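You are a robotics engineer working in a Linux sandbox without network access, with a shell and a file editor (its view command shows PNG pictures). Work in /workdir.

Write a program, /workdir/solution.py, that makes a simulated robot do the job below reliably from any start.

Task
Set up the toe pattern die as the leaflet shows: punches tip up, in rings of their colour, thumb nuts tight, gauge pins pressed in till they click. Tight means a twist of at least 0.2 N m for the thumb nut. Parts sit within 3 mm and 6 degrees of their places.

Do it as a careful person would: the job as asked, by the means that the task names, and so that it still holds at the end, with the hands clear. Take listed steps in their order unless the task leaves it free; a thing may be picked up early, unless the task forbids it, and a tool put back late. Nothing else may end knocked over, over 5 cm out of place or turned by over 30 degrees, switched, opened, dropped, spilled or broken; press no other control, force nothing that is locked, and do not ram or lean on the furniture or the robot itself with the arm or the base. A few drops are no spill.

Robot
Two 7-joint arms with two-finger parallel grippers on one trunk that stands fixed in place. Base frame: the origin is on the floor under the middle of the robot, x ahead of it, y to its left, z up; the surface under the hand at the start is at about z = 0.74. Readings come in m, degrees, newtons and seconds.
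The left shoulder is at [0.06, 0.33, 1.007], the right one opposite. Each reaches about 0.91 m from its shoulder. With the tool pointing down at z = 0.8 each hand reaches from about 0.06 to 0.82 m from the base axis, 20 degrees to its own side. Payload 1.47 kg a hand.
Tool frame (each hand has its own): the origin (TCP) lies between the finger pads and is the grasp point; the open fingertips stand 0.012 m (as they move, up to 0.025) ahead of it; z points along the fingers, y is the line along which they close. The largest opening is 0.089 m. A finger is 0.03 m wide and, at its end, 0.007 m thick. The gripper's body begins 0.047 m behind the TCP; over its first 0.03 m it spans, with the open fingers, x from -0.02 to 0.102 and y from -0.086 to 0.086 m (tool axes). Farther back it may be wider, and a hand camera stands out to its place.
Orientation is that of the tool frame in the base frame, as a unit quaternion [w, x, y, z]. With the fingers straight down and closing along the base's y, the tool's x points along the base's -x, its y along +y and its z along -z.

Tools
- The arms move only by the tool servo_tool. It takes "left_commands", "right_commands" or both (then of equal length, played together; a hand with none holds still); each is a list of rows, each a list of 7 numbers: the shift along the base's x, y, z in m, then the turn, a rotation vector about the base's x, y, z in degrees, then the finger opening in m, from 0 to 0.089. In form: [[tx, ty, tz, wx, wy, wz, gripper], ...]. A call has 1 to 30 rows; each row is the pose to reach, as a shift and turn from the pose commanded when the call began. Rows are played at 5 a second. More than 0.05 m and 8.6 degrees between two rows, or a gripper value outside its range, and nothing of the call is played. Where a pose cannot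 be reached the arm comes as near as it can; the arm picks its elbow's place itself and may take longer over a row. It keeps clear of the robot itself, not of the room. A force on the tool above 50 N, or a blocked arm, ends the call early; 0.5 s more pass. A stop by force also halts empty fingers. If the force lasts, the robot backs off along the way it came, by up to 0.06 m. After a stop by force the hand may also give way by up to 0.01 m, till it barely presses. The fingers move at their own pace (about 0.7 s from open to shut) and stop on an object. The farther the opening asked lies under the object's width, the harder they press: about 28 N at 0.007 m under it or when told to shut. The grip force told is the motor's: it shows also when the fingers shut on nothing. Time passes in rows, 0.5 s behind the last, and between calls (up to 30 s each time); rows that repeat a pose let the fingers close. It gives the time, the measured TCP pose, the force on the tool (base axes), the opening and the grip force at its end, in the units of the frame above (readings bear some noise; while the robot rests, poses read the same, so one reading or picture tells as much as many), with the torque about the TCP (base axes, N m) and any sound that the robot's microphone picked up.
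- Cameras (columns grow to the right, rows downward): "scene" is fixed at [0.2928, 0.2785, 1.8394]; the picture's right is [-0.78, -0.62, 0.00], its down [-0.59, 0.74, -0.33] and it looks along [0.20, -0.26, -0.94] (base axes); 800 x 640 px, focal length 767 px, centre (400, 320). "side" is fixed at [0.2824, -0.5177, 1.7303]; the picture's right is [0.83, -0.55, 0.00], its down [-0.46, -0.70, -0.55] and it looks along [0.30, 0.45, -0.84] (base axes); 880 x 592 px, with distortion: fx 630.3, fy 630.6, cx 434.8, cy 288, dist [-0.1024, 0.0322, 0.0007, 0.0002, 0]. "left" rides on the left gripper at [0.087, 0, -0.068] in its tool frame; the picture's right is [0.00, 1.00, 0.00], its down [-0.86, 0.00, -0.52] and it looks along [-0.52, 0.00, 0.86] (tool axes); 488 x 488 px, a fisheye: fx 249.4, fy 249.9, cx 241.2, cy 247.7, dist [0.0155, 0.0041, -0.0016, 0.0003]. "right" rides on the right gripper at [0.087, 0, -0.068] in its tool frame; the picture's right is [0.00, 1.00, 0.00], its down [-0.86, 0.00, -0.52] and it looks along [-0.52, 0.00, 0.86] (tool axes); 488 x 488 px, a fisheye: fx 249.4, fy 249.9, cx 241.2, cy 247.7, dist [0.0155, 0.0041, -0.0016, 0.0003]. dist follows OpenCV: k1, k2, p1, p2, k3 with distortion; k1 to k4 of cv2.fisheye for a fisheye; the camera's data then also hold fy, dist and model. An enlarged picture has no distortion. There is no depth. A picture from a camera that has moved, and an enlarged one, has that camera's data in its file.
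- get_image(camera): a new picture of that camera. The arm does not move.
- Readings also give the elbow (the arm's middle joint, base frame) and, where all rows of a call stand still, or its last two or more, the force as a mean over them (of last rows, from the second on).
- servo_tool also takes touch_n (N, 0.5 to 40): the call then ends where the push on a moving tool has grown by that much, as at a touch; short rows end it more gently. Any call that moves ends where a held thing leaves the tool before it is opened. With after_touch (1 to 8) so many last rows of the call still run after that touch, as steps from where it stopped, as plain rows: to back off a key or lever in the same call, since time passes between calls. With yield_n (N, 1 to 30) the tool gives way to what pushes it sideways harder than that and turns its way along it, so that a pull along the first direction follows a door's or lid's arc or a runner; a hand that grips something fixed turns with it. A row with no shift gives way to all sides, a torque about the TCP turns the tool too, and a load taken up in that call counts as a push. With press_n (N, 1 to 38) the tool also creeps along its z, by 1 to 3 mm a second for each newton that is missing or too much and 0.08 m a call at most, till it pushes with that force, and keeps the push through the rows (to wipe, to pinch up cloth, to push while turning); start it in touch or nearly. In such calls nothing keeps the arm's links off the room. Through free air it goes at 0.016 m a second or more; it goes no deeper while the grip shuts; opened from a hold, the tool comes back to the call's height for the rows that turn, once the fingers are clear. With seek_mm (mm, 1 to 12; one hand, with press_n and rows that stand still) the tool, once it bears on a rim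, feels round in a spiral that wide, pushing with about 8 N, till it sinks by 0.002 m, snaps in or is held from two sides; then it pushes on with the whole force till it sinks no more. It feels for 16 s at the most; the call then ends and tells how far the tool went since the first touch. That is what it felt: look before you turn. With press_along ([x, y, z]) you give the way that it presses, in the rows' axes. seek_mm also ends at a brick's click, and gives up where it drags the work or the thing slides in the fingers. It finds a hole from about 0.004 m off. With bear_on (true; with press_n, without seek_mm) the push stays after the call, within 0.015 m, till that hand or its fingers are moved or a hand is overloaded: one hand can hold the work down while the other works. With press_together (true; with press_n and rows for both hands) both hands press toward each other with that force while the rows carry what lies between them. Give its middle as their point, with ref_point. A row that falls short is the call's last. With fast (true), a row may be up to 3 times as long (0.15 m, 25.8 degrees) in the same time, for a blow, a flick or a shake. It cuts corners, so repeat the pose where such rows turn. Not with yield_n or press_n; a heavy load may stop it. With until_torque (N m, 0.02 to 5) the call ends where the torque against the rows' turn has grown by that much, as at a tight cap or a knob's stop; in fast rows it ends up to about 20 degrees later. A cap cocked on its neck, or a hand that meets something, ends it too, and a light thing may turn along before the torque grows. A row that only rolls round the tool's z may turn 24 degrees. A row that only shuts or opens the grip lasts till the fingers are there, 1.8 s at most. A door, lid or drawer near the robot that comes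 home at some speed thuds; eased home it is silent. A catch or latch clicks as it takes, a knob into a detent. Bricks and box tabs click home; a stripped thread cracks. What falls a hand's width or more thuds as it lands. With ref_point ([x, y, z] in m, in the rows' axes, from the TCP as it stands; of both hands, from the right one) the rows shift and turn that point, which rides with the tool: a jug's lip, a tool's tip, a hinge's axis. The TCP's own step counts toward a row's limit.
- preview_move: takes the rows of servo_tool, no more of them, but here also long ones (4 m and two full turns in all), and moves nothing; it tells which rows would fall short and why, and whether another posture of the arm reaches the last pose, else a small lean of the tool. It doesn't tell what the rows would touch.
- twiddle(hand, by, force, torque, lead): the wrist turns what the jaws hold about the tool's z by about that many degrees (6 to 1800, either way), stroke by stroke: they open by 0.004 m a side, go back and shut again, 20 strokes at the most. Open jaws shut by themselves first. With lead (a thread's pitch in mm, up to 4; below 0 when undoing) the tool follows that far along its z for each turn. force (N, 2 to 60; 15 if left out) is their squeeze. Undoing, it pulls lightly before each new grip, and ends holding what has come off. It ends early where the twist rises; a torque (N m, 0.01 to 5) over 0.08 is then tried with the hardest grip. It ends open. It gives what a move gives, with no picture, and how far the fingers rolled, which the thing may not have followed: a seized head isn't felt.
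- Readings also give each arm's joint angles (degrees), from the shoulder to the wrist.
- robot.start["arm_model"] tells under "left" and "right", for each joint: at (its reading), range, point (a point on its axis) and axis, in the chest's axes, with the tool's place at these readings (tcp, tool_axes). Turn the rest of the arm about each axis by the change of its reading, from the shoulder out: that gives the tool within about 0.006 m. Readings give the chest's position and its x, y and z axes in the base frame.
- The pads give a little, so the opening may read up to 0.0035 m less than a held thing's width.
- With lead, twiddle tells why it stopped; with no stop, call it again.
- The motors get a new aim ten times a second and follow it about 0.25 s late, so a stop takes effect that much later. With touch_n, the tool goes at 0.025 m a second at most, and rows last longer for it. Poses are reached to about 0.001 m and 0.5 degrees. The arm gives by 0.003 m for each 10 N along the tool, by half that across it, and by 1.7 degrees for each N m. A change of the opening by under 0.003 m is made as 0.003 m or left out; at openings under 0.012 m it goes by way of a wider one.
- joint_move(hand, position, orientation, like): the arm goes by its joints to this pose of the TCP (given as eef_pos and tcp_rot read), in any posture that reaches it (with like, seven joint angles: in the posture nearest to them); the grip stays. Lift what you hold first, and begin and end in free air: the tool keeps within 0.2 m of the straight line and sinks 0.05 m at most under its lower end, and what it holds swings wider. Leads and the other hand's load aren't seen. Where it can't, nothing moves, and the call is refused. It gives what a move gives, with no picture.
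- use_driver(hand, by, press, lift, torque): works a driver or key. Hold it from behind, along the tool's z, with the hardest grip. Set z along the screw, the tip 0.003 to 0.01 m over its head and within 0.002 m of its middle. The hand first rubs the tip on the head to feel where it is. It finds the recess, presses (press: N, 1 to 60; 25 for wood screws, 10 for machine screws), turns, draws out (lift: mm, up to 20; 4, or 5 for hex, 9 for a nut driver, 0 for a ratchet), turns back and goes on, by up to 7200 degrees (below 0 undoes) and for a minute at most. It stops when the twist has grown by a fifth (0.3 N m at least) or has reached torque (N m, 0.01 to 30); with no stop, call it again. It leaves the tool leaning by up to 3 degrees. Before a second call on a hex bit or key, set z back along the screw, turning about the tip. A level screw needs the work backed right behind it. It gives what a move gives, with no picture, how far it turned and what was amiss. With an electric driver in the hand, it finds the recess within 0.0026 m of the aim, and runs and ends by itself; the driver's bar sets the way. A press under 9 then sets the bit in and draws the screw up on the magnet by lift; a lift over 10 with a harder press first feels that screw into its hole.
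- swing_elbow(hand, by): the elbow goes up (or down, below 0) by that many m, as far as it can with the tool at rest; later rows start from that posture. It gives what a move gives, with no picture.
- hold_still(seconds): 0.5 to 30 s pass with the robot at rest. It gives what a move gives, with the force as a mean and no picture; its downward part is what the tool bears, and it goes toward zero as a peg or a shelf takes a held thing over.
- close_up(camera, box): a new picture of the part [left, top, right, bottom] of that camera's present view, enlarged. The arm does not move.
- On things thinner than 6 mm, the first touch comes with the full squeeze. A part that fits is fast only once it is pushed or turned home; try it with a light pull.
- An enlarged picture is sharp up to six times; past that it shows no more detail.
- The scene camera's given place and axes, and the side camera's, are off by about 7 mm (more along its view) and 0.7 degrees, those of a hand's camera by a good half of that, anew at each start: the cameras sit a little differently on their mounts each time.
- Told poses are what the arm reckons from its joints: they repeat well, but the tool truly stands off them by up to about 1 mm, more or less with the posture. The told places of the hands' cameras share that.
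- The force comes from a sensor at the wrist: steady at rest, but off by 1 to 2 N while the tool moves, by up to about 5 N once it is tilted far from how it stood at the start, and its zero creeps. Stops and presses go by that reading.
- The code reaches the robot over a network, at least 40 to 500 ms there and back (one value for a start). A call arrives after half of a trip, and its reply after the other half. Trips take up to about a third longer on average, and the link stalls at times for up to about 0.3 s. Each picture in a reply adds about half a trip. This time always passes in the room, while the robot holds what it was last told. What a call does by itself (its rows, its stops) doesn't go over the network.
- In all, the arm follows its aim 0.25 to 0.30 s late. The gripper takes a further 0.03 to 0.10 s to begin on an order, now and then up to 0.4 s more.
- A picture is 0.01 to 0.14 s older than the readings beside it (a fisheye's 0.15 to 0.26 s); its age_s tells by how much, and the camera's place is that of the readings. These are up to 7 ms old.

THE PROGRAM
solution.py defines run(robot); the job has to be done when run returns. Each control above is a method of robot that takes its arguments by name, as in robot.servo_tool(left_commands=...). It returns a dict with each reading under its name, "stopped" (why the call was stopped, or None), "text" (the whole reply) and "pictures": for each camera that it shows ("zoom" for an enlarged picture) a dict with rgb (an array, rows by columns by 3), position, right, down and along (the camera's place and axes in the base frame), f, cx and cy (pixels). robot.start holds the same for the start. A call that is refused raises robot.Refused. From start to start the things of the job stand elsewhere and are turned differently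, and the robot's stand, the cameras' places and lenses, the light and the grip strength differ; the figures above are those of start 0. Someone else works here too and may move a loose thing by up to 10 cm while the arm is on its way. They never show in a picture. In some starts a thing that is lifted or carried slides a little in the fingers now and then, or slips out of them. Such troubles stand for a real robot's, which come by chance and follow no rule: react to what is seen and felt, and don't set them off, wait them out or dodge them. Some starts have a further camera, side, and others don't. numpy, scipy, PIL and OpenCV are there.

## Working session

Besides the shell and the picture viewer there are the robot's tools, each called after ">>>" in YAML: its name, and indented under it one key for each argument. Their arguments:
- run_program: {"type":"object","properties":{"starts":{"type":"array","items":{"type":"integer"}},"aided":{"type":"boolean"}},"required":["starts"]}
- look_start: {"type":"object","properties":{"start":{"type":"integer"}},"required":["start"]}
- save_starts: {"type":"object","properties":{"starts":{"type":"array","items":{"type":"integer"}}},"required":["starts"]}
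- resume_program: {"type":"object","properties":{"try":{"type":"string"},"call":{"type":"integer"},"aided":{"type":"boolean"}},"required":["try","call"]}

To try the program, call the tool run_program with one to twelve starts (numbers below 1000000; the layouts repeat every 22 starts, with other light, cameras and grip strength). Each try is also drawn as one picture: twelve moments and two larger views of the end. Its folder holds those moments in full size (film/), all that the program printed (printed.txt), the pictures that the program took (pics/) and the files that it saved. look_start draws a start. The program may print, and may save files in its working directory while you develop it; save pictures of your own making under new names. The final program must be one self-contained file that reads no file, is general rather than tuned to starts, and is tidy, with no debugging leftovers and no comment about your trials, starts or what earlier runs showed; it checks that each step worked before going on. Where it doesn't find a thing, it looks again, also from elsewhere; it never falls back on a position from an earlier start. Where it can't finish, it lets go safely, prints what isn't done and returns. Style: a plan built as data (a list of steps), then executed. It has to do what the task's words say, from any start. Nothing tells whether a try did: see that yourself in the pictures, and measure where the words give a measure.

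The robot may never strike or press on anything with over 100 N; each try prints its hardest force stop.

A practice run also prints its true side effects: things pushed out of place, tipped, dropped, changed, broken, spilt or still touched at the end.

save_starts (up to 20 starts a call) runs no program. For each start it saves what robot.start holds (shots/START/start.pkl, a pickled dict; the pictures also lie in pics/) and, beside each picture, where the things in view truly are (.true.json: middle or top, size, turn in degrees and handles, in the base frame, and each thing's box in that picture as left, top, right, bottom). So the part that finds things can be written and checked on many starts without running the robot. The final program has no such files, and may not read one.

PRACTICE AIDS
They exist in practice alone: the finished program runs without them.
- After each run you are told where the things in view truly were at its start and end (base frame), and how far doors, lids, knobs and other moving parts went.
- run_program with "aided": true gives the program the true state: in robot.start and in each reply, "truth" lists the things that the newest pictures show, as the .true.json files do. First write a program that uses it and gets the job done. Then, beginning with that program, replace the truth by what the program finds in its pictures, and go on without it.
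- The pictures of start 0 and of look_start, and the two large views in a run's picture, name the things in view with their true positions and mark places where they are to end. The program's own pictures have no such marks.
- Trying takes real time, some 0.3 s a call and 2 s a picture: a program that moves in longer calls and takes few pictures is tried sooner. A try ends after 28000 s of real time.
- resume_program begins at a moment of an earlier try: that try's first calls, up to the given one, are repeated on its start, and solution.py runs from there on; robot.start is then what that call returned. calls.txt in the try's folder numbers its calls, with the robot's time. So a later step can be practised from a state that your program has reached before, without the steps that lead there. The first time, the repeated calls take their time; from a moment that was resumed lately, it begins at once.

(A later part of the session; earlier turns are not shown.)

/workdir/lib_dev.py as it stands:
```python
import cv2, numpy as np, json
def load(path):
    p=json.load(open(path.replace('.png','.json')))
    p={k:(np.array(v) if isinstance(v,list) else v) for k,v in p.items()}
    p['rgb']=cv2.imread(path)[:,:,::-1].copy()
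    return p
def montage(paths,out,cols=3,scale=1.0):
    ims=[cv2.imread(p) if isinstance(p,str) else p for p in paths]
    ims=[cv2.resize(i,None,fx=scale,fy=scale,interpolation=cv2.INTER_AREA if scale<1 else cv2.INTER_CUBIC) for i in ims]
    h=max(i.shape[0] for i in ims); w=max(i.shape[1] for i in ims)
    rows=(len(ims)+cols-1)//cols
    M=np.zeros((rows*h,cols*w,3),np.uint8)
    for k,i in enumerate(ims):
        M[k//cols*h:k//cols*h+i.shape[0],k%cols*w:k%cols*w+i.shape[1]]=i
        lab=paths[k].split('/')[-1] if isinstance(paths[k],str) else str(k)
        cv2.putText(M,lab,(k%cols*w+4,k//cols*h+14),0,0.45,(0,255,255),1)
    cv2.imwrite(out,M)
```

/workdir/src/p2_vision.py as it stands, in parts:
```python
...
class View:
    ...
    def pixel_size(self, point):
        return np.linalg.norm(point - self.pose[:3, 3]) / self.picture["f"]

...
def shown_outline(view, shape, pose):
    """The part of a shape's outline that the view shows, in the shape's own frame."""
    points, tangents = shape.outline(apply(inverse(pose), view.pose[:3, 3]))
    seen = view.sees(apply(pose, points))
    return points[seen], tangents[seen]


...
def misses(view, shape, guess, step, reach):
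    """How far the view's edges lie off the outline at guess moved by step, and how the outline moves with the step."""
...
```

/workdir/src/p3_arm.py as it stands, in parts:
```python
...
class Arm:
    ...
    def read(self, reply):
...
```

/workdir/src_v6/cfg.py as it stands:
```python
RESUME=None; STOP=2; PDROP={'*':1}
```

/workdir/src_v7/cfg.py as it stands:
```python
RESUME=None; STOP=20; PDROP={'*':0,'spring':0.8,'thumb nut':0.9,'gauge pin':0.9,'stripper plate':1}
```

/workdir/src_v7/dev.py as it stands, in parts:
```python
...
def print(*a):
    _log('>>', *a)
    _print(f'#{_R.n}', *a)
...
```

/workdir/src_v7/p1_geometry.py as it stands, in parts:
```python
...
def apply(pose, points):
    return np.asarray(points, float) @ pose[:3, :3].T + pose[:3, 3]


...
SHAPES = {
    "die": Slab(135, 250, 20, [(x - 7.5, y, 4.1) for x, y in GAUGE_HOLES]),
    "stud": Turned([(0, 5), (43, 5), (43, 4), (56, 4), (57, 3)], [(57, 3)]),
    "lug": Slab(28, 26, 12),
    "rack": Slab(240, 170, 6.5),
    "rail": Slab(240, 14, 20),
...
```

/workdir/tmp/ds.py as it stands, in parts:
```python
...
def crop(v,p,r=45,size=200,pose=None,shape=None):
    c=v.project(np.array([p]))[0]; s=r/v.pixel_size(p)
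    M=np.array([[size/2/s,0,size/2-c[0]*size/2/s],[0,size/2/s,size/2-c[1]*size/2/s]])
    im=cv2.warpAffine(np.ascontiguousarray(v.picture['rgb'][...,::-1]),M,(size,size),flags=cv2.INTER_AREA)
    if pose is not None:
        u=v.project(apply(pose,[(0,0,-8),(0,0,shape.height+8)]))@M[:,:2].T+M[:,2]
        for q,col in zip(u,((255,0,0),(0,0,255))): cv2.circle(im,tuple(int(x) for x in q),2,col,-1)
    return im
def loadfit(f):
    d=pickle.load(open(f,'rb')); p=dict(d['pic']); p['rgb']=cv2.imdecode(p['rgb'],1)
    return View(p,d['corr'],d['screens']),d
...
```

View /workdir/tmp/a.png

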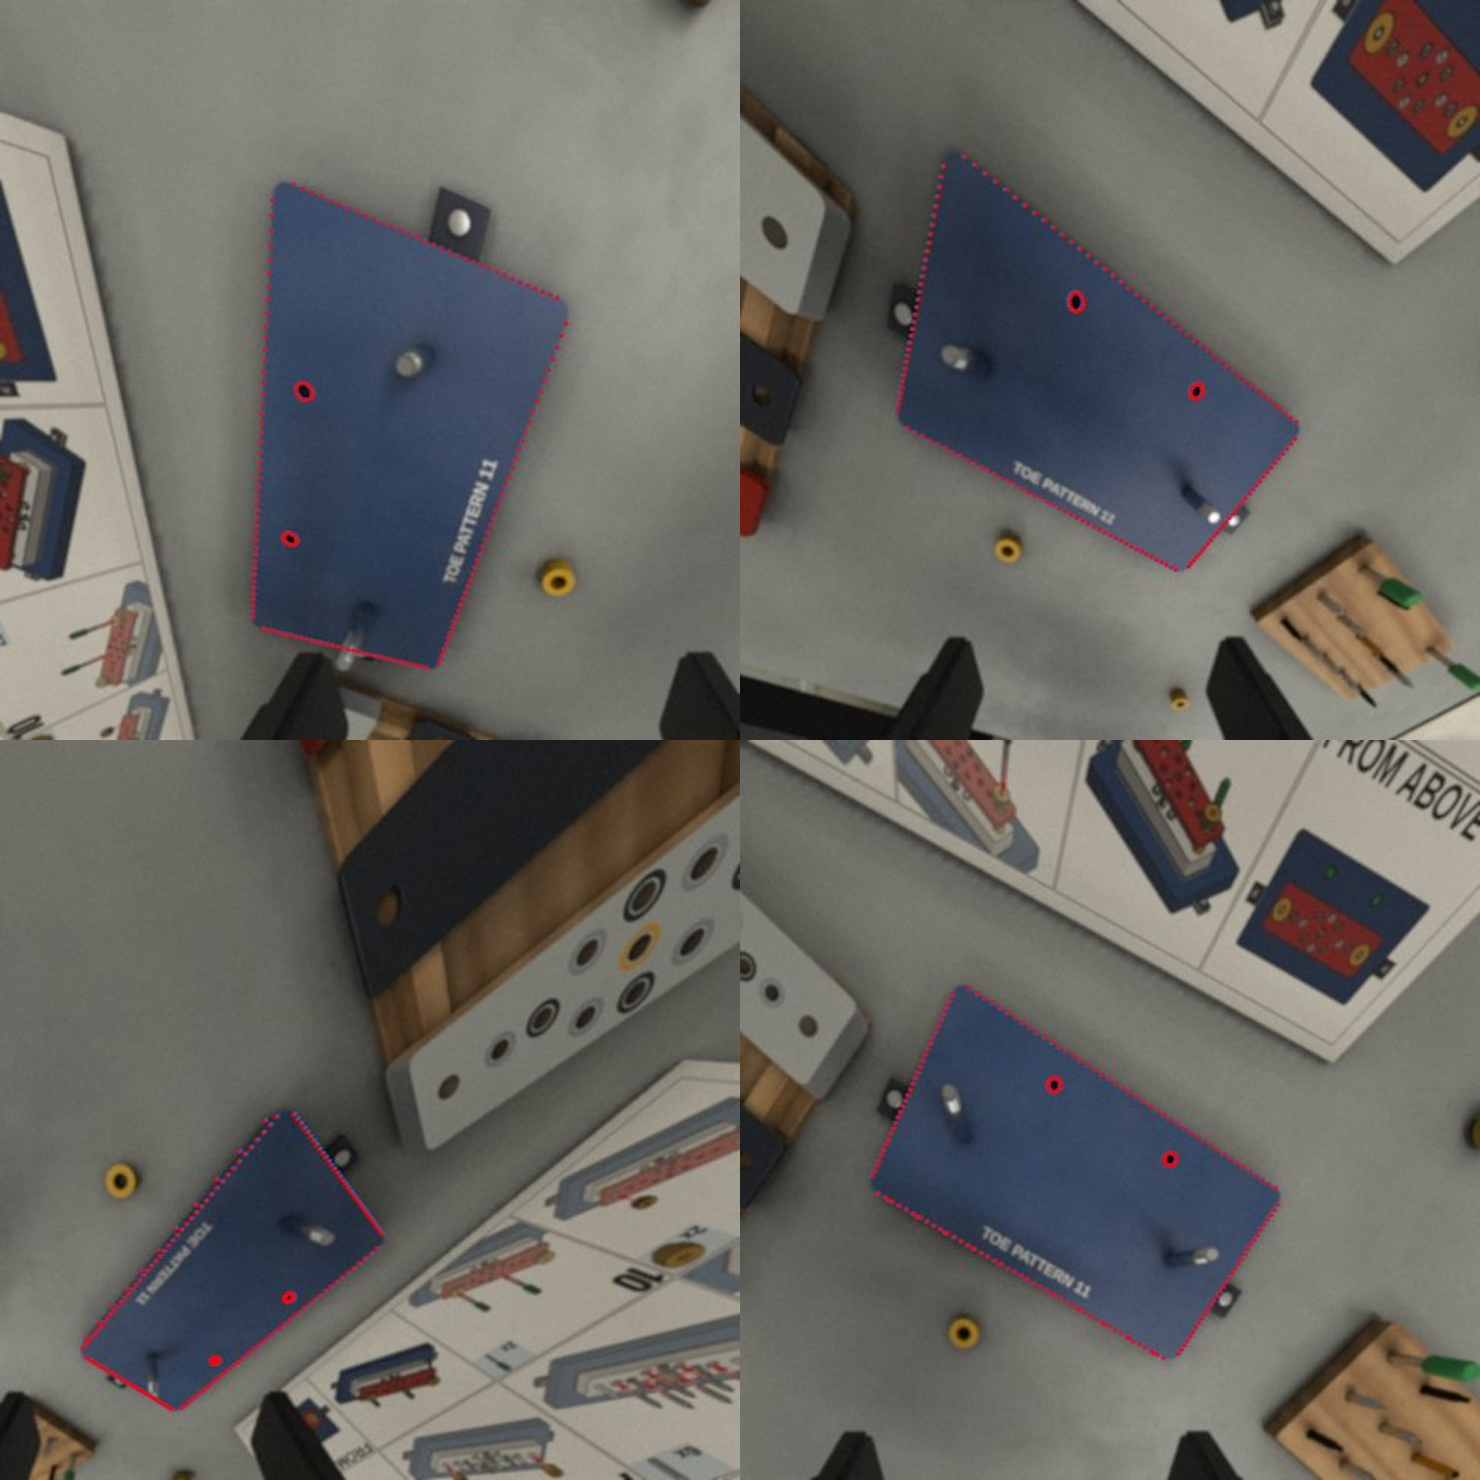

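```bash
cd /workdir; cat > tmp/q.py <<'E'
exec(open('tmp/ds.py').read())
np.set_printoptions(suppress=True,linewidth=200)
ims=[]
for f,pt in (('f0028_017',(67,0,20)),('f0598',(60,-30,20)),('f0176',(0,-38,18))):
    v,d=loadfit(glob.glob(f'runs/037_start2101/{f}*.pkl')[0]); sh=SHAPES[d['kind']]; P=d['out'][0]
    print(f,v.size,v.pixel_size(P[:3,3]))
    m=misses(v,sh,P,np.zeros(6),3)[:,0]; pts,_=shown_outline(v,sh,P)
    for name,sel in (('far',pts[:,0]==sh.high[0]),('near',pts[:,0]==sh.low[0]),('left',pts[:,1]==sh.high[1]),('right',pts[:,1]==sh.low[1])):
        print(name,np.round(np.where(m[sel]>100,np.nan,m[sel])[::3],1))
    ims.append(crop(v,apply(P,pt),30,490))
cv2.imwrite('tmp/a.png',np.hstack(ims))
E
python3 tmp/q.py
```

```text
f0028_017 [488 488] 1.2924577722769448
far [-0.6  0.3  1.1  1.2  1.3  1.5  1.5  1.7  1.7  3.   0.8  1.5 -0.8  2.1  1.5]
near [-0.  -0.2 -0.3  0.  -0.7 -0.5 -0.3 -0.1 -0.2 -0.  -0.  -0.3 -0.  -0.  -0.1]
left [ 0.2 -0.2 -1.5 -2.2  0.1 -2.7 -0.2  0.2 -0.5 -1.4  0.1]
right [-0.2 -0.3  0.3 -0.2  nan  1.3 -0.5 -0.1 -0.2 -0.2 -0.3]
f0598 [488 488] 0.8910769661608613
far [ 0.1  nan -3.2  nan -0.4  nan  nan  nan -0.  -0.2 -0.1 -0.1 -0.1 -0.3  0.4  0.2  0.  -0.1 -1.5]
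near []
left [-2.1  0.1 -0.1  0.3 -0.3 -0. ]
right [0.4 0.2 0.  0.1 0.1]
f0176 [488 488] 0.6321379293110694
far [ nan -0.1 -0.2 -0.1  0.1  0.2  0.3  0.3  0.4  0.2  0.4  0.4  0.6  0.6  0.7  0.8]
near [ 0.3 -0.3 -0.  -0.1 -2.7 -0.1 -0.1 -0.2 -0.1]
left [-0.1 -0.1 -0.  -0.  -0. ]
right [0.1 0.1 0.1 0.1 0.2]
```

View /workdir/tmp/a.png

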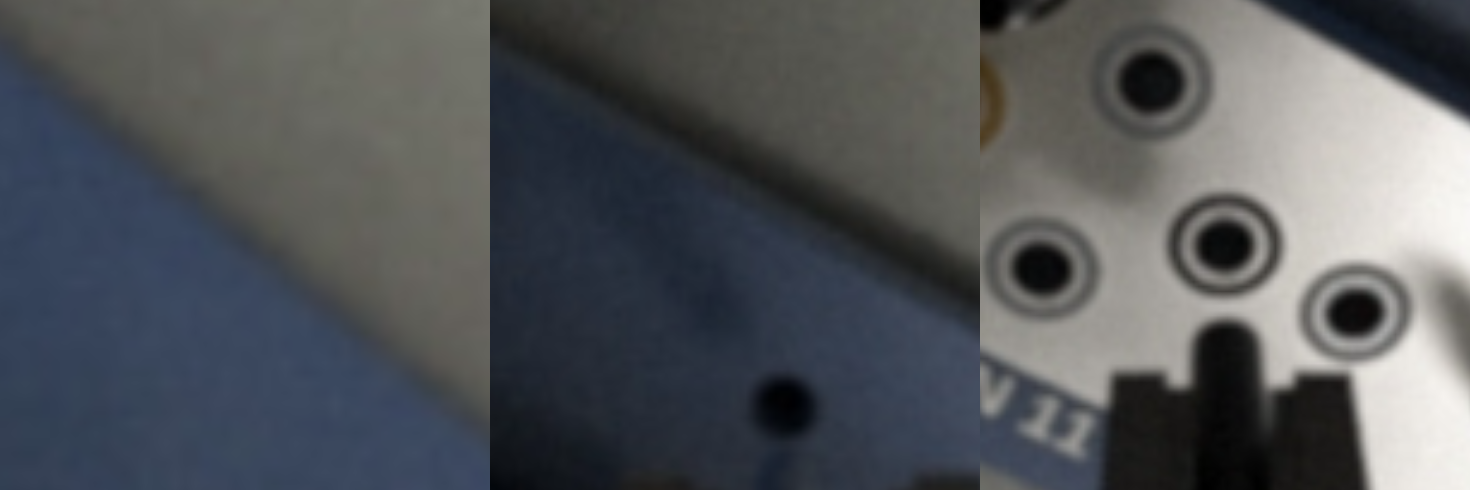

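```bash
cd /workdir && wc -l src/*.py && cat build.sh && cat src/cfg.py && cat src/p1_geometry.py
```

```text
    57 src/base0.py
     1 src/cfg.py
    83 src/dev.py
   110 src/devrun.py
   288 src/p1_geometry.py
   351 src/p2_vision.py
   301 src/p3_arm.py
   288 src/p4_bench.py
    91 src/p4_search.py
   316 src/p5_planner.py
   476 src/p6_job.py
    19 src/p7_main.py
    11 src/probe1.py
  2392 total
#!/bin/bash
# usage: build.sh [extra dev files...]
cd /workdir; for f in src/p[1-9]_*.py "$@"; do cat $f; done > solution.py; python3 -m pyflakes solution.py 2>/dev/null; python3 -c "import ast;ast.parse(open('solution.py').read())"
RESUME=None; STOP=20; PDROP={'*':0}
"""Sets up the toe pattern die as its leaflet shows.

Lengths are in millimetres and angles in degrees; poses are 4 x 4 matrices in the base frame.
Every thing has its origin in the middle of its underside, with z up.
"""
import re
from collections import namedtuple
from contextlib import suppress
from functools import cached_property, lru_cache
from itertools import cycle, product

import cv2
import numpy as np
from scipy.ndimage import maximum_filter1d
from scipy.optimize import least_squares
from scipy.spatial.transform import Rotation


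# ---------------------------------------------------------------- poses

def rigid(rotation, position):
    pose = np.eye(4)
    pose[:3, :3], pose[:3, 3] = rotation, position
    return pose


def at(x=0.0, y=0.0, z=0.0, yaw=0.0):
    c, s = np.cos(np.radians(yaw)), np.sin(np.radians(yaw))
    return rigid([[c, -s, 0], [s, c, 0], [0, 0, 1]], (x, y, z))


def motion(step):
    """The pose made of a shift step[:3] and a rotation vector step[3:]."""
    return rigid(cv2.Rodrigues(np.radians(np.asarray(step[3:], float)))[0], step[:3])


def inverse(pose):
    return rigid(pose[:3, :3].T, -pose[:3, :3].T @ pose[:3, 3])


def apply(pose, points):
    return np.asarray(points, float) @ pose[:3, :3].T + pose[:3, 3]


def shifted(pose, shift):
    return rigid(pose[:3, :3], pose[:3, 3] + shift)


def raised(pose, height):
    return shifted(pose, (0, 0, height))


def yaw_of(pose):
    """How far a thing is turned on the bench. Things that lie tilted are kept with their y axis level."""
    return np.degrees(np.arctan2(-pose[..., 0, 1], pose[..., 1, 1]))


def heading_of(tool):
    return wrapped(yaw_of(tool) + 180)


def tilt_of(pose):
    return np.degrees(np.arccos(np.clip(pose[..., 2, 2], -1, 1)))


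def wrapped(angle):
    return (angle + 180) % 360 - 180


def apart(a, b):
    """The level distance between two poses."""
    return np.hypot(*(a[:2, 3] - b[:2, 3]))


def tipped(tilt):
    return motion((0, 0, 0, 0, tilt, 0))


UPRIGHT, LEANING, LYING, FLIPPED = 0, 23, 90, 180


def stance_of(pose):
    return 90 * round(tilt_of(pose) / 90)


def tool_pose(position, heading, lean=0.0, roll=0.0):
    """Heading is the bearing of the hand's camera; lean swings the fingers toward that side."""
    return at(*position, heading) @ tipped(-lean) @ motion((0, 0, 0, 180 + roll, 0, 0))


def attitude_of(tool):
    """Heading, lean and roll of a tool pose."""
    return Rotation.from_matrix(tool[:3, :3] * (1, -1, -1)).as_euler("ZYX", degrees=True) * (1, -1, 1)


# ---------------------------------------------------------------- shapes

def circle(x, y, z, radius, count=24):
    """Points and tangents of a level circle."""
    angle = (np.arange(count) + 0.5) * 2 * np.pi / count
    out = np.column_stack([np.cos(angle), np.sin(angle), np.zeros(count)])
    return (x, y, z) + radius * out, np.cross((0, 0, 1), out)


def line(start, end, count):
    along = np.subtract(end, start, dtype=float)
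    return np.linspace(start, end, count), np.tile(along / np.linalg.norm(along), (count, 1))


def joined(curves):
    return np.vstack([c[0] for c in curves]), np.vstack([c[1] for c in curves])


def box_distance(points, low, high):
    outside = np.maximum(low - points, points - high)
    return np.linalg.norm(np.maximum(outside, 0), axis=-1) + np.minimum(outside.max(-1), 0)


class Slab:
    """A flat box, long along its y, with circles (x, y, radius) on its top. Dim sides merge with its shadow."""

    slender = False

    def __init__(self, width, length, height, circles=(), dim_sides=False):
        self.width, self.length, self.height, self.circles = width, length, height, circles
        self.dim_sides = dim_sides
        self.low = np.array([-width / 2, -length / 2, 0])
        self.high = np.array([width / 2, length / 2, height])
        self.bearings = np.array(list(product(np.linspace(5 - width / 2, width / 2 - 5, 5),
                                              np.linspace(5 - length / 2, length / 2 - 5, 17), [0])))

    def outline(self, eye):
        """Points and tangents of the edges that show from eye."""
        curves = [circle(x, y, self.height, radius, 16) for x, y, radius in self.circles]
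        for axis, side in product((0, 1), (-1, 1)):
            ends = np.zeros((2, 3))
            ends[:, axis] = side * self.high[axis]
            ends[:, 1 - axis] = 8 - self.high[1 - axis], self.high[1 - axis] - 8
            count, tall = 20 + int(self.high[1 - axis] / 5), self.height > 10
            side_shows = side * eye[axis] > self.high[axis] and not self.dim_sides
            if side_shows:
                curves.append(line(*ends, count // 4 if tall else count))
            if tall or not side_shows:
                curves.append(line(*(ends + (0, 0, self.height)), count))
        return joined(curves)

    def distance(self, points):
        return box_distance(points, self.low, self.high)


class Turned:
    """A round thing with a profile of corners (z, radius) from its foot up, and circles (z, radius) on its ends."""

    def __init__(self, profile, circles):
        self.height, self.radius = np.max(profile, axis=0)
        self.corners, self.circles = np.array([(0, 0), *profile, (self.height, 0)], float), circles
        self.sides = np.diff(self.corners, axis=0)
        self.slender = self.height > 4 * self.radius
        self.width = 2 * self.radius
        self.drums = [(z, z + rise, radius) for (z, radius), (rise, flare) in zip(self.corners, self.sides)
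                      if rise > 7 and not flare]
        self.low = np.array([-self.radius, -self.radius, 0])
        self.high = np.array([self.radius, self.radius, self.height])
        along = np.linspace(2, self.height - 2, 12)
        side = [*zip(along, np.interp(along, *self.corners.T)), *([] if self.slender else profile)]
        self.bearings = np.array([(0, 0, 0), (0, 0, self.height), *[(radius, 0, z) for z, radius in side]])

    def outline(self, eye):
        """Points and tangents of the edges that show from eye."""
        away = max(np.hypot(eye[0], eye[1]), 1e-6)
        toward = np.array([eye[0], eye[1], 0]) / away
        across = np.cross((0, 0, 1), toward)
        curves = [circle(0, 0, z, radius, 32) for z, radius in self.circles
                  if (eye[2] > self.height if z else eye[2] < 0)]
        for (z, radius), below, above in zip(self.corners[1:], self.sides, self.sides[1:]):
            points, tangents = circle(0, 0, z, radius, 32)
            out = away * (points @ toward) / radius - radius
            facing = [rise * out > flare * (eye[2] - z) for rise, flare in (below, above)]
            curves.append((points[facing[0] != facing[1]], tangents[facing[0] != facing[1]]))
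            rise, flare = above
            k = (radius + (eye[2] - z) * flare / rise) / away if rise > 1.5 else 1
            for side in (-1, 1) if abs(k) < 1 else ():
                out = k * toward + side * np.sqrt(1 - k * k) * across
                curves.append(line(radius * out + (0, 0, z), (radius + flare) * out + (0, 0, z + rise), 3 + int(rise / 2)))
        points, tangents = joined(curves)
        way = eye - points
        way /= np.linalg.norm(way, axis=1, keepdims=True)
        shown = self.distance(points[:, None] + np.arange(1, 25)[:, None] * way[:, None]).min(1) > -0.4
        return points[shown], tangents[shown]

    def streaks(self, eye):
        """Points and tangents of lines along the side that faces eye, as the light mirrored in it draws them."""
        curves = []
        for turn in np.arctan2(eye[1], eye[0]) + np.array([-0.6, 0, 0.6]):
            out = np.array([np.cos(turn), np.sin(turn), 0])
            curves += [line(radius * out + (0, 0, z), (radius + flare) * out + (0, 0, z + rise), 3 + int(rise / 2))
                       for (z, radius), (rise, flare) in zip(self.corners, self.sides) if rise > 1.5]
        return joined(curves)

    def distance(self, points):
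        away, z = np.hypot(points[..., 0], points[..., 1]), points[..., 2]
        offsets = np.stack([z, away], -1)[..., None, :] - self.corners[:-1]
        along = np.clip((offsets * self.sides).sum(-1) / (self.sides ** 2).sum(-1), 0, 1)
        distance = np.linalg.norm(offsets - along[..., None] * self.sides, axis=-1).min(-1)
        return np.where(away < np.interp(z, *self.corners.T), -distance, distance)


class Stand:
    """The leaflet on its tent-shaped stand; the origin is the middle of its front foot."""

    low, high = np.array([0, -210, 0]), np.array([290, 210, 262])

    def outline(self, _):
        corners = [(0, -210, 0), (0, 210, 0), (145, 210, 262), (145, -210, 262)]
        return joined([line(corners[k - 1], corners[k], 50) for k in range(4)])

    def distance(self, points):
        x, y, z = points.T
        return np.maximum(0.875 * (abs(x - 145) - 145) + 0.484 * z, abs(y) - 210)


def punch_shape(tip):
    return Turned([(0, 3.3), (0.8, 4), (33, 4), (38, tip), (40, tip)], [(40, tip), (40, tip - 0.45)])


# ---------------------------------------------------------------- the parts and the plan

TABLE = 740.0
PITCH, SHANK = 1.25, 8
TWIST, TIGHT = 0.32, 0.22
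STUDS = [(0, 82), (0, -82)]
GAUGE_HOLES = [(55, 45), (55, -45)]
RINGS = {"large punch": [(0, 0)],
         "medium punch": [(19, 0), (-19, 0), (0, 38), (0, -38)],
         "small punch": [(0, 57), (0, -57), (14, 20), (14, -20), (-14, 20), (-14, -20)]}
PATTERN = [place for places in RINGS.values() for place in places]
SLOTS = list(product((-40, 0, 40), (-80, -40, 0, 40, 80)))
SLOT_FLOOR = 5.0
STUD_LINE = at(-7.5, 0, 20)

SHAPES = {
    "die": Slab(135, 250, 20, [(x - 7.5, y, 4.1) for x, y in GAUGE_HOLES]),
    "stud": Turned([(0, 5), (43, 5), (43, 4), (56, 4), (57, 3)], [(57, 3)]),
    "lug": Slab(28, 26, 12),
    "rack": Slab(240, 170, 6.5),
    "rail": Slab(240, 14, 20),
    "block": Slab(120, 200, 18, dim_sides=True),
    "leaflet": Stand(),
    "backing plate": Slab(56, 196, 4, [(x, y, 5.5) for x, y in STUDS]),
    "punch holder": Slab(56, 196, 18, [(x, y, 5.5) for x, y in STUDS]
                         + [(x, y, radius) for x, y in PATTERN for radius in (4.3, 7.35)]),
    "stripper plate": Slab(56, 196, 6, [(x, y, 5.5) for x, y in STUDS] + [(x, y, 4.8) for x, y in PATTERN]),
    "large punch": punch_shape(3.42),
    "medium punch": punch_shape(2.45),
    "small punch": punch_shape(1.5),
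    "spring": Turned([(0, 10.5), (16, 10.5)], [(16, 10.5), (16, 5.6), (0, 10.5), (0, 5.6)]),
    "thumb nut": Turned([(0, 9), (7.8, 9), (7.8, 14.3), (15.8, 14.3), (18, 13.7)],
                        [(18, 13.7), (18, 4.3), (0, 9), (0, 4.3)]),
    "gauge pin": Turned([(0, 3.7), (0.4, 4), (39.5, 4), (39.5, 7), (61, 7), (63, 5.5)], [(63, 5.5)]),
}
PLATES = {"stripper plate": "red", "backing plate": "dark", "punch holder": "light"}
STANDING_IN_BLOCK = (*RINGS, "gauge pin")
LYING_LOOSE = ("spring", "thumb nut")

# bite: how far below its top the fingertips take a part; guide: the thing that its place is measured from;
# the heights of its foot over the die: seat at the end, rest when let down, drop at most when let go,
# mouth where it starts to go in; push: the force with which it is pushed in before it is let go.
Handling = namedtuple("Handling", "bite guide seat rest drop mouth push", defaults=[0])
HANDLING = {
    "backing plate": Handling(8, "die", 0, 0, 9, 57),
    "punch holder": Handling(15, "die", 4, 4, 10, 57),
    **{kind: Handling(17, "punch holder", 4, 4, 15, 22) for kind in RINGS},
    "spring": Handling(12, "die", 22, 22, 38, 57),
    "stripper plate": Handling(11, "die", 38, 38, 40, 57),
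    "thumb nut": Handling(11, "die", 44, 52, 52, 57),
    "gauge pin": Handling(18, "die", -12.5, -12.5, -5, 0, push=19),
}

Step = namedtuple("Step", "kind place finish", defaults=[None])
PLAN = [
    Step("backing plate", (0, 0)),
    Step("punch holder", (0, 0)),
    *[Step(kind, place) for kind, places in RINGS.items() for place in places],
    *[Step("spring", place) for place in STUDS],
    Step("stripper plate", (0, 0)),
    *[Step("thumb nut", place, "screw_tight") for place in STUDS],
    *[Step("gauge pin", place, "press_home") for place in GAUGE_HOLES],
]
```

```bash
cd /workdir && cat src/p2_vision.py
```

```text
# ---------------------------------------------------------------- the hand's shape

def finger_length(gap):
    """How far the fingertips stand ahead of the TCP."""
    return np.interp(gap, (0, 8, 20, 40, 56, 70, 89), (24.4, 25.1, 25.5, 24.2, 22.2, 18.8, 12.4))


def open_gap(width):
    return width + (16 if width > 10 else 12)


def release_gap(width):
    return width + (8 if width > 10 else 5)


def hand_boxes(gap):
    """The gripper as boxes (low corner, high corner) in the tool frame; the last three are its camera and wrist."""
    tip, inner = finger_length(gap), gap / 2
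    finger = [((-12, inner, tip - 3), (12, inner + 7, tip)),
              ((-15, inner, tip - 38), (15, inner + 7, tip - 3)),
              ((-6, inner + 7, tip - 38), (6, inner + 12, tip - 7.5)),
              ((-16, inner, tip - 52), (16, inner + 18, tip - 38)),
              ((-19, inner / 2, -77), (19, min(inner + 42, 86), tip - 52))]
    mirrored = [((a[0], -b[1], a[2]), (b[0], -a[1], b[2])) for a, b in finger]
    rest = [((-21, -55, -77), (21, 55, -47)), ((-39, -55, -160), (39, 55, -77)),
            ((70, -17, -88), (104, 17, -50)), ((30, -10, -150), (100, 10, -88)),
            ((-48, -48, -300), (48, 48, -160))]
    return np.array(finger + mirrored + rest, float)


def box_points(low, high, spacing):
    """Points spread over a box's faces."""
    axes = [np.linspace(a, b, 2 + int((b - a) / spacing)) for a, b in zip(low, high)]
    grid = np.stack(np.meshgrid(*axes), -1).reshape(-1, 3)
    return grid[((grid == low) | (grid == high)).any(1)]


# ---------------------------------------------------------------- pictures

class View:
    """A picture with its camera. Screens are boxes (pose, low, high) that hide what lies behind them."""

    def __init__(self, picture, correction=np.eye(4), screens=()):
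        self.picture, self.screens = picture, list(screens)
        self.rgb = picture["rgb"].astype(np.float32)
        u, _, v = np.linalg.svd(np.column_stack([picture[axis] for axis in ("right", "down", "along")]))
        self.told = rigid(u @ v, 1000 * np.asarray(picture["position"]))
        self.pose = self.told @ correction
        self.size = np.array(self.rgb.shape[1::-1])

    def pixels(self, local):
        """Array coordinates of points given in the camera's frame."""
        lens = self.picture
        x, y, z = np.moveaxis(local, -1, 0)
        if lens.get("model") == "fisheye":
            r = np.hypot(x, y) + 1e-9
            angle = np.arctan2(r, z)
            scale = angle * np.polyval([*lens["dist"][::-1], 1], angle ** 2) / r
            u, v = x * scale, y * scale
        else:
            u, v = x / np.maximum(z, 1), y / np.maximum(z, 1)
            if "dist" in lens:
                k1, k2, p1, p2, k3 = lens["dist"]
                r2 = np.minimum(u * u + v * v, 1.5)
                scale = np.polyval([k3, k2, k1, 1], r2)
                u, v = (u * scale + 2 * p1 * u * v + p2 * (r2 + 2 * u * u),
                        v * scale + 2 * p2 * u * v + p1 * (r2 + 2 * v * v))
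        return np.stack([u * lens["f"] + lens["cx"], v * lens.get("fy", lens["f"]) + lens["cy"]], -1) - 0.5

    def project(self, points):
        return self.pixels(apply(inverse(self.pose), points))

    def pixel_size(self, point):
        return np.linalg.norm(point - self.pose[:3, 3]) / self.picture["f"]

    def sees(self, points):
        pixels = self.project(points)
        seen = ((pixels > 3) & (pixels < self.size - 4)).all(-1)
        if self.picture.get("model") == "fisheye":
            seen &= np.linalg.norm(pixels - self.size / 2, axis=-1) < self.size.min() / 2
        for pose, low, high in self.screens:
            eye = apply(inverse(pose), self.pose[:3, 3])
            way = apply(inverse(pose), points) - eye + 1e-9
            a, b = (low - eye) / way, (high - eye) / way
            enter, leave = np.minimum(a, b).max(-1), np.maximum(a, b).min(-1)
            seen &= ~((enter < leave) & (enter > 0) & (enter < 0.995))
        return seen

    def colours(self, points):
        return sample(self.rgb, self.project(points))

    def trace(self, points, tangents):
        """Where a curve lies in the picture, and its normals there."""
        pixels = self.project(points)
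        along = self.project(points + 0.05 * tangents) - pixels
        along /= np.linalg.norm(along, axis=1, keepdims=True) + 1e-12
        return pixels, along[:, ::-1] * (-1, 1)

    def edges(self, pixels, normals, reach):
        """The offset of the strongest edge within reach along each normal; NaN where there is none."""
        steps = np.arange(-reach - 2.5, reach + 2.75, 0.5)
        across = pixels[:, None] + steps[:, None] * normals[:, None]
        sideways = (normals[:, ::-1] * (-1, 1))[:, None]
        profile = sum(sample(self.rgb, across + k * sideways) for k in (-1, 0, 1)) / 3
        slope = np.linalg.norm(cv2.filter2D(profile, -1, np.array([[-1, -3, -4, 0, 4, 3, 1]]) / 13), axis=-1)
        row, peak = np.arange(len(pixels)), slope[:, 5:-5].argmax(1) + 5
        a, b, c = (slope[row, peak + k] for k in (-1, 0, 1))
        offset = steps[peak] + 0.25 * (a - c) / np.minimum(a - 2 * b + c, -1e-6)
        return np.where((b >= a) & (b >= c) & (b > 2.5), offset, np.nan)

    @cached_property
    def grain(self):
        """The picture's structure tensor, which tells for any direction how clearly an edge runs in it."""
        smooth = cv2.GaussianBlur(np.sqrt(self.rgb + 8), None, 0.8)
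        du, dv = (cv2.Sobel(smooth, -1, *axis) / 8 for axis in ((1, 0), (0, 1)))
        tensor = np.dstack([(a * b).sum(-1) for a, b in ((du, du), (du, dv), (dv, dv))])
        return cv2.GaussianBlur(tensor / (tensor[..., :1] + tensor[..., 2:] + 0.01), None, 1.0)


def sample(image, pixels):
    flat = np.asarray(pixels, np.float32).reshape(-1, 2)
    grid = np.pad(flat, ((0, -len(flat) % 1024), (0, 0))).reshape(-1, 1024, 2)
    values = cv2.remap(image, grid, None, cv2.INTER_LINEAR, borderMode=cv2.BORDER_REPLICATE)
    return values.reshape(-1, *image.shape[2:])[:len(flat)].reshape(*pixels.shape[:-1], *image.shape[2:])


def shown_outline(view, shape, pose):
    """The part of a shape's outline that the view shows, in the shape's own frame."""
    points, tangents = shape.outline(apply(inverse(pose), view.pose[:3, 3]))
    seen = view.sees(apply(pose, points))
    return points[seen], tangents[seen]


def alignment(grain, pixels, normals):
    """For each pixel, from 1 where an edge runs square to its normal to -1 where one runs along it."""
    u, v = normals.T
    return (sample(grain, pixels) * np.column_stack([u * u - v * v, 4 * u * v, v * v - u * u])).sum(-1)


def alignments(view, pose, points, tangents):
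    """The pixels and alignments of those points of a curve, given in the frame of the pose, that are in sight."""
    seen = view.sees(apply(pose, points))
    if seen.sum() < 12:
        return None, np.zeros(1)
    pixels, normals = view.trace(apply(pose, points[seen]), tangents[seen] @ pose[:3, :3].T)
    return pixels, alignment(view.grain, pixels, normals)


def clarity(view, pose, points, tangents):
    """How clearly edges run along the two less clear quarters of a curve. Grain and lettering give about 0."""
    pixels, scores = alignments(view, pose, points, tangents)
    if pixels is None:
        return 0.0
    offsets = pixels - pixels.mean(0)
    quarters = (offsets @ np.linalg.svd(offsets, full_matrices=False)[2].T > 0) @ (1, 2)
    return np.mean(sorted(scores[quarters == k].mean() for k in set(quarters))[:2]) * min(len(pixels) / 50, 1)


def likeness(view, shape, pose):
    """How much the picture looks like the shape at that pose. A lying rod is also known by streaks that end with it."""
    eye = apply(inverse(pose), view.pose[:3, 3])
    outline = clarity(view, pose, *shape.outline(eye))
    if not shape.slender or stance_of(pose) != LYING:
        return outline
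    points, tangents = shape.streaks(eye)
    short = points[:, 2] < 11
    beyond = [alignments(view, pose, points[short] + (0, 0, z), tangents[short])[1].mean() for z in (-15, shape.height + 3)]
    return (outline + clarity(view, pose, points, tangents)) / 2 - max(0, *beyond) / 4


def pivot(shape, pose):
    """A level frame in the middle of a shape's top."""
    return at(*apply(pose, (0, 0, shape.high[2])), yaw_of(pose))


def nudged(shape, pose, step):
    """The pose of a shape moved by a step (as in motion) in the frame of its pivot."""
    return pivot(shape, pose) @ motion(step) @ inverse(pivot(shape, pose)) @ pose


def snap(views, shape, pose, spans):
    """Of a grid of steps within spans, the one that best lays the outline on edges, and its spacing in pixels."""
    top, pixel = pivot(shape, pose), views[0].pixel_size(pose[:3, 3])
    lever = np.radians(np.linalg.norm(shape.high))
    extent = np.array(spans, float) * (1, 1, 1, lever, lever, lever)
    spacing = 1.5 * pixel
    while np.prod(2 * np.ceil(extent / spacing) + 1) > 5000:
        spacing *= 1.15
    grid = np.array(list(product(*(np.linspace(-span, span, 2 * int(n) + 1)
                                   for span, n in zip(spans, np.ceil(extent / spacing))))))
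    turns = Rotation.from_rotvec(grid[:, 3:], degrees=True).as_matrix().transpose(0, 2, 1)
    score, blur = -1e-9 * abs(grid).sum(1), max(1.0, 0.5 * spacing / pixel)
    for view in views:
        points, tangents = (a[::1 + len(a) // 200] for a in shown_outline(view, shape, pose))
        if len(points) >= 12:
            pixels = view.project(apply(top, apply(inverse(top) @ pose, points) @ turns + grid[:, None, :3]))
            _, normals = view.trace(apply(pose, points), tangents @ pose[:3, :3].T)
            smooth = cv2.GaussianBlur(np.sqrt(view.rgb + 8), None, blur)
            slope = np.linalg.norm(sample(smooth, pixels + blur * normals) - sample(smooth, pixels - blur * normals), axis=-1)
            score += (slope / (slope + 0.8)).mean(1)
    return grid[score.argmax()], spacing / pixel


def misses(view, shape, guess, step, reach):
    """How far the view's edges lie off the outline at guess moved by step, and how the outline moves with the step."""
    pose = nudged(shape, guess, step)
    points, tangents = shown_outline(view, shape, pose)
    if len(points) < 12:
        return np.zeros((0, 7))
    pixels, normals = view.trace(apply(pose, points), tangents @ pose[:3, :3].T)
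    slopes = [((view.project(apply(nudged(shape, guess, step + 0.01 * unit), points)) - pixels) * normals).sum(1) / 0.01
              for unit in np.eye(6)]
    return np.column_stack([np.nan_to_num(view.edges(pixels, normals, reach), nan=1e3), *slopes])


Fit = namedtuple("Fit", "pose support shown")


def fit(views, shape, guess, doubts, *searches):
    """The pose near guess that lays the shape's outline on the edges in the views.

    Doubts are the likely errors of guess, and each search the spans within which the shape is first sought,
    both as steps. Support is the share of the outline in sight that lies on an edge, shown the count of its points.
    """
    step, spacing = np.zeros(6), 2.0
    for spans in searches:
        change, spacing = snap(views, shape, nudged(shape, guess, step), spans)
        step = step + change
    stiffness = (np.array(doubts, float) + 1e-3) ** -2
    pixel = views[0].pixel_size(guess[:3, 3])
    for reach in (max(3.0, 1.5 * spacing), max(2.0, 0.7 * spacing), 2.0, 1.5):
        rows = np.vstack([misses(view, shape, guess, step, reach) for view in views])
        if not len(rows):
            return Fit(guess, 0.0, 0)
        miss, slopes, change = rows[:, 0], rows[:, 1:], np.zeros(6)
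        noise = len(rows) * (0.04 ** 2 + (0.012 / pixel) ** 2)
        for _ in range(10):
            weight = 1 / (1 + ((miss - slopes @ change) / max(0.35, reach / 5)) ** 2) / noise
            change = np.linalg.solve(slopes.T * weight @ slopes + np.diag(stiffness),
                                     slopes.T * weight @ miss - stiffness * step)
        step = step + change
    return Fit(nudged(shape, guess, step), (abs(miss - slopes @ change) < 0.6 + 0.08 / pixel).mean(), len(rows))


def calibration(views, shape, guess):
    """How a hand's camera sits off its told place, and the pose of a slab on the bench that its views show.

    Also gives how many of the views bear them out.
    """
    corners = [(x, y, shape.height) for x in (-60, 60) for y in (-115, 0, 115)]
    likely = np.array([5, 5, 9, 0.6, 0.6, 0.6, 20, 20, 0.05, 0.1, 0.1, 1])

    def offsets(steps):
        points = apply(guess @ motion(steps[6:]), corners)
        return np.concatenate([(view.pixels(apply(inverse(view.told @ motion(steps[:6])), points)) - seen).ravel()
                               * 2 * support ** 6 for view, seen, support in sightings] + [steps / likely])

    steps = np.zeros(12)
    for span in (18, 6):
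        sightings = []
        for view in views:
            view.pose = view.told @ motion(steps[:6])
            found = fit([view], shape, guess @ motion(steps[6:]), (10, 10, 5, 1, 1, 2),
                        (span, span, 0, 0, 0, 2), (span / 2, span / 2, span, 0, 0, 0))
            sightings.append((view, view.project(apply(found.pose, corners)), found.support))
        steps = least_squares(offsets, steps).x
    return motion(steps[:6]), guess @ motion(steps[6:]), sum(support > 0.8 for _, _, support in sightings)


# ---------------------------------------------------------------- finding things on the bench

CELL = 2.0
BENCH = np.stack(np.meshgrid(np.arange(170, 1050, CELL), np.arange(-750, 700, CELL), indexing="ij"), -1)


def cell_of(points):
    """The rows and columns of the bench's cells under the points."""
    cells = np.clip(np.round((points[..., :2] - BENCH[0, 0]) / CELL), 0, np.array(BENCH.shape[:2]) - 1).astype(int)
    return cells[..., 0], cells[..., 1]


def ramp(value, low, high):
    return np.clip((value - low) / (high - low), 0, 1)


def hues(rgb):
    """How much each colour, given relative to the bench's grey, looks like each material."""
    r, g, b = np.moveaxis(rgb, -1, 0)
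    total = r + g + b + 0.15
    warm, red, yellow = (r - b) / total, (r - g) / total, (np.minimum(r, g) - b) / total
    plain = 1 - ramp(rgb.max(-1) - rgb.min(-1), 0.15, 0.3)
    return {"blue": ramp(-warm, 0.08, 0.16) * ramp(total, 0.9, 1.3),
            "red": ramp(red, 0.2, 0.3) * (1 - ramp(yellow, 0.08, 0.14)),
            "wood": ramp(warm, 0.06, 0.12) * (1 - ramp(red, 0.2, 0.3)) * (1 - ramp(yellow, 0.16, 0.22)),
            "yellow": ramp(yellow, 0.13, 0.2) * ramp(red, -0.05, 0.0),
            "green": ramp(-red, 0.1, 0.2) * ramp(g - b, 0.0, 0.1),
            "dark": (1 - ramp(total, 1.6, 2.4)) * plain,
            "light": ramp(total, 1.5, 4.5) * plain}


class TopView:
    """Whole pictures laid together onto the level plane at height z."""

    def __init__(self, views, z):
        points = np.dstack([BENCH, np.full(BENCH.shape[:2], z)])
        layers, weights = [], []
        for view in views:
            seen = view.sees(points[::2, ::2]).repeat(2, 0).repeat(2, 1)[:len(points), :points.shape[1]]
            rgb = view.colours(points)
            middle = seen & (BENCH[..., 0] < 750) & (abs(BENCH[..., 1]) < 500)
            layers.append(hues(rgb / (np.median(rgb[middle], axis=0) + 1) if middle.any() else rgb))
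            weights.append(seen * (500 / np.linalg.norm(points - view.pose[:3, 3], axis=-1)) ** 6)
        total = sum(weights)
        self.hue = {name: sum(layer[name] * weight for layer, weight in zip(layers, weights)) / (total + 1e-9)
                    for name in layers[0]}
        self.hue["light"][total == 0] = 0.5

    def slabs(self, shape, hue, z, allowed):
        """The likeliest poses for a slab of that hue whose middle lies in the allowed cells."""
        half = int((np.hypot(shape.width, shape.length) / 2 + 12) / CELL)
        cells = np.dstack([*np.mgrid[-half:half + 1, -half:half + 1] * CELL, np.zeros((2 * half + 1,) * 2)])
        yaws, scores = range(-90, 90, 5), []
        for yaw in yaws:
            local = apply(at(yaw=-yaw), cells)
            out = (abs(local[..., :2]) - shape.high[:2]).max(-1)
            holes = np.zeros(out.shape, bool)
            for x, y, radius in shape.circles:
                holes |= np.hypot(local[..., 0] - x, local[..., 1] - y) < min(radius, 5.5)
            face, around = (out < 0) & ~holes, (out > 2) & (out < 12)
            kernel = face / face.sum() - around / around.sum()
            if hue == "light":
                kernel = 0.5 * kernel + 2 * (face / face.sum() - holes / holes.sum())
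            scores.append(cv2.filter2D(self.hue[hue].astype(np.float32), -1, kernel.astype(np.float32)))
        score, turn = np.max(scores, 0) * allowed, np.argmax(scores, 0)
        poses = []
        while len(poses) < 3 and score.max() > 0.25:
            cell = np.unravel_index(score.argmax(), score.shape)
            poses.append(at(*BENCH[cell], z, yaws[turn[cell]]))
            score[np.linalg.norm(BENCH - BENCH[cell], axis=-1) < 30] = 0
        return poses

    def spots(self, hue, allowed):
        """The middles (x, y) of the small patches of that hue, the largest first."""
        mask = cv2.morphologyEx((self.hue[hue] > 0.4).astype(np.uint8), cv2.MORPH_CLOSE, np.ones((3, 3)))
        _, _, stats, middles = cv2.connectedComponentsWithStats(mask)
        found = [(area, BENCH[int(row + 0.5), int(column + 0.5)])
                 for (_, _, width, height, area), (column, row) in zip(stats[1:], middles[1:])
                 if area * CELL ** 2 > 60 and max(width, height) * CELL < 75 and allowed[int(row), int(column)]]
        return [place for _, place in sorted(found, key=lambda item: -item[0])]
```

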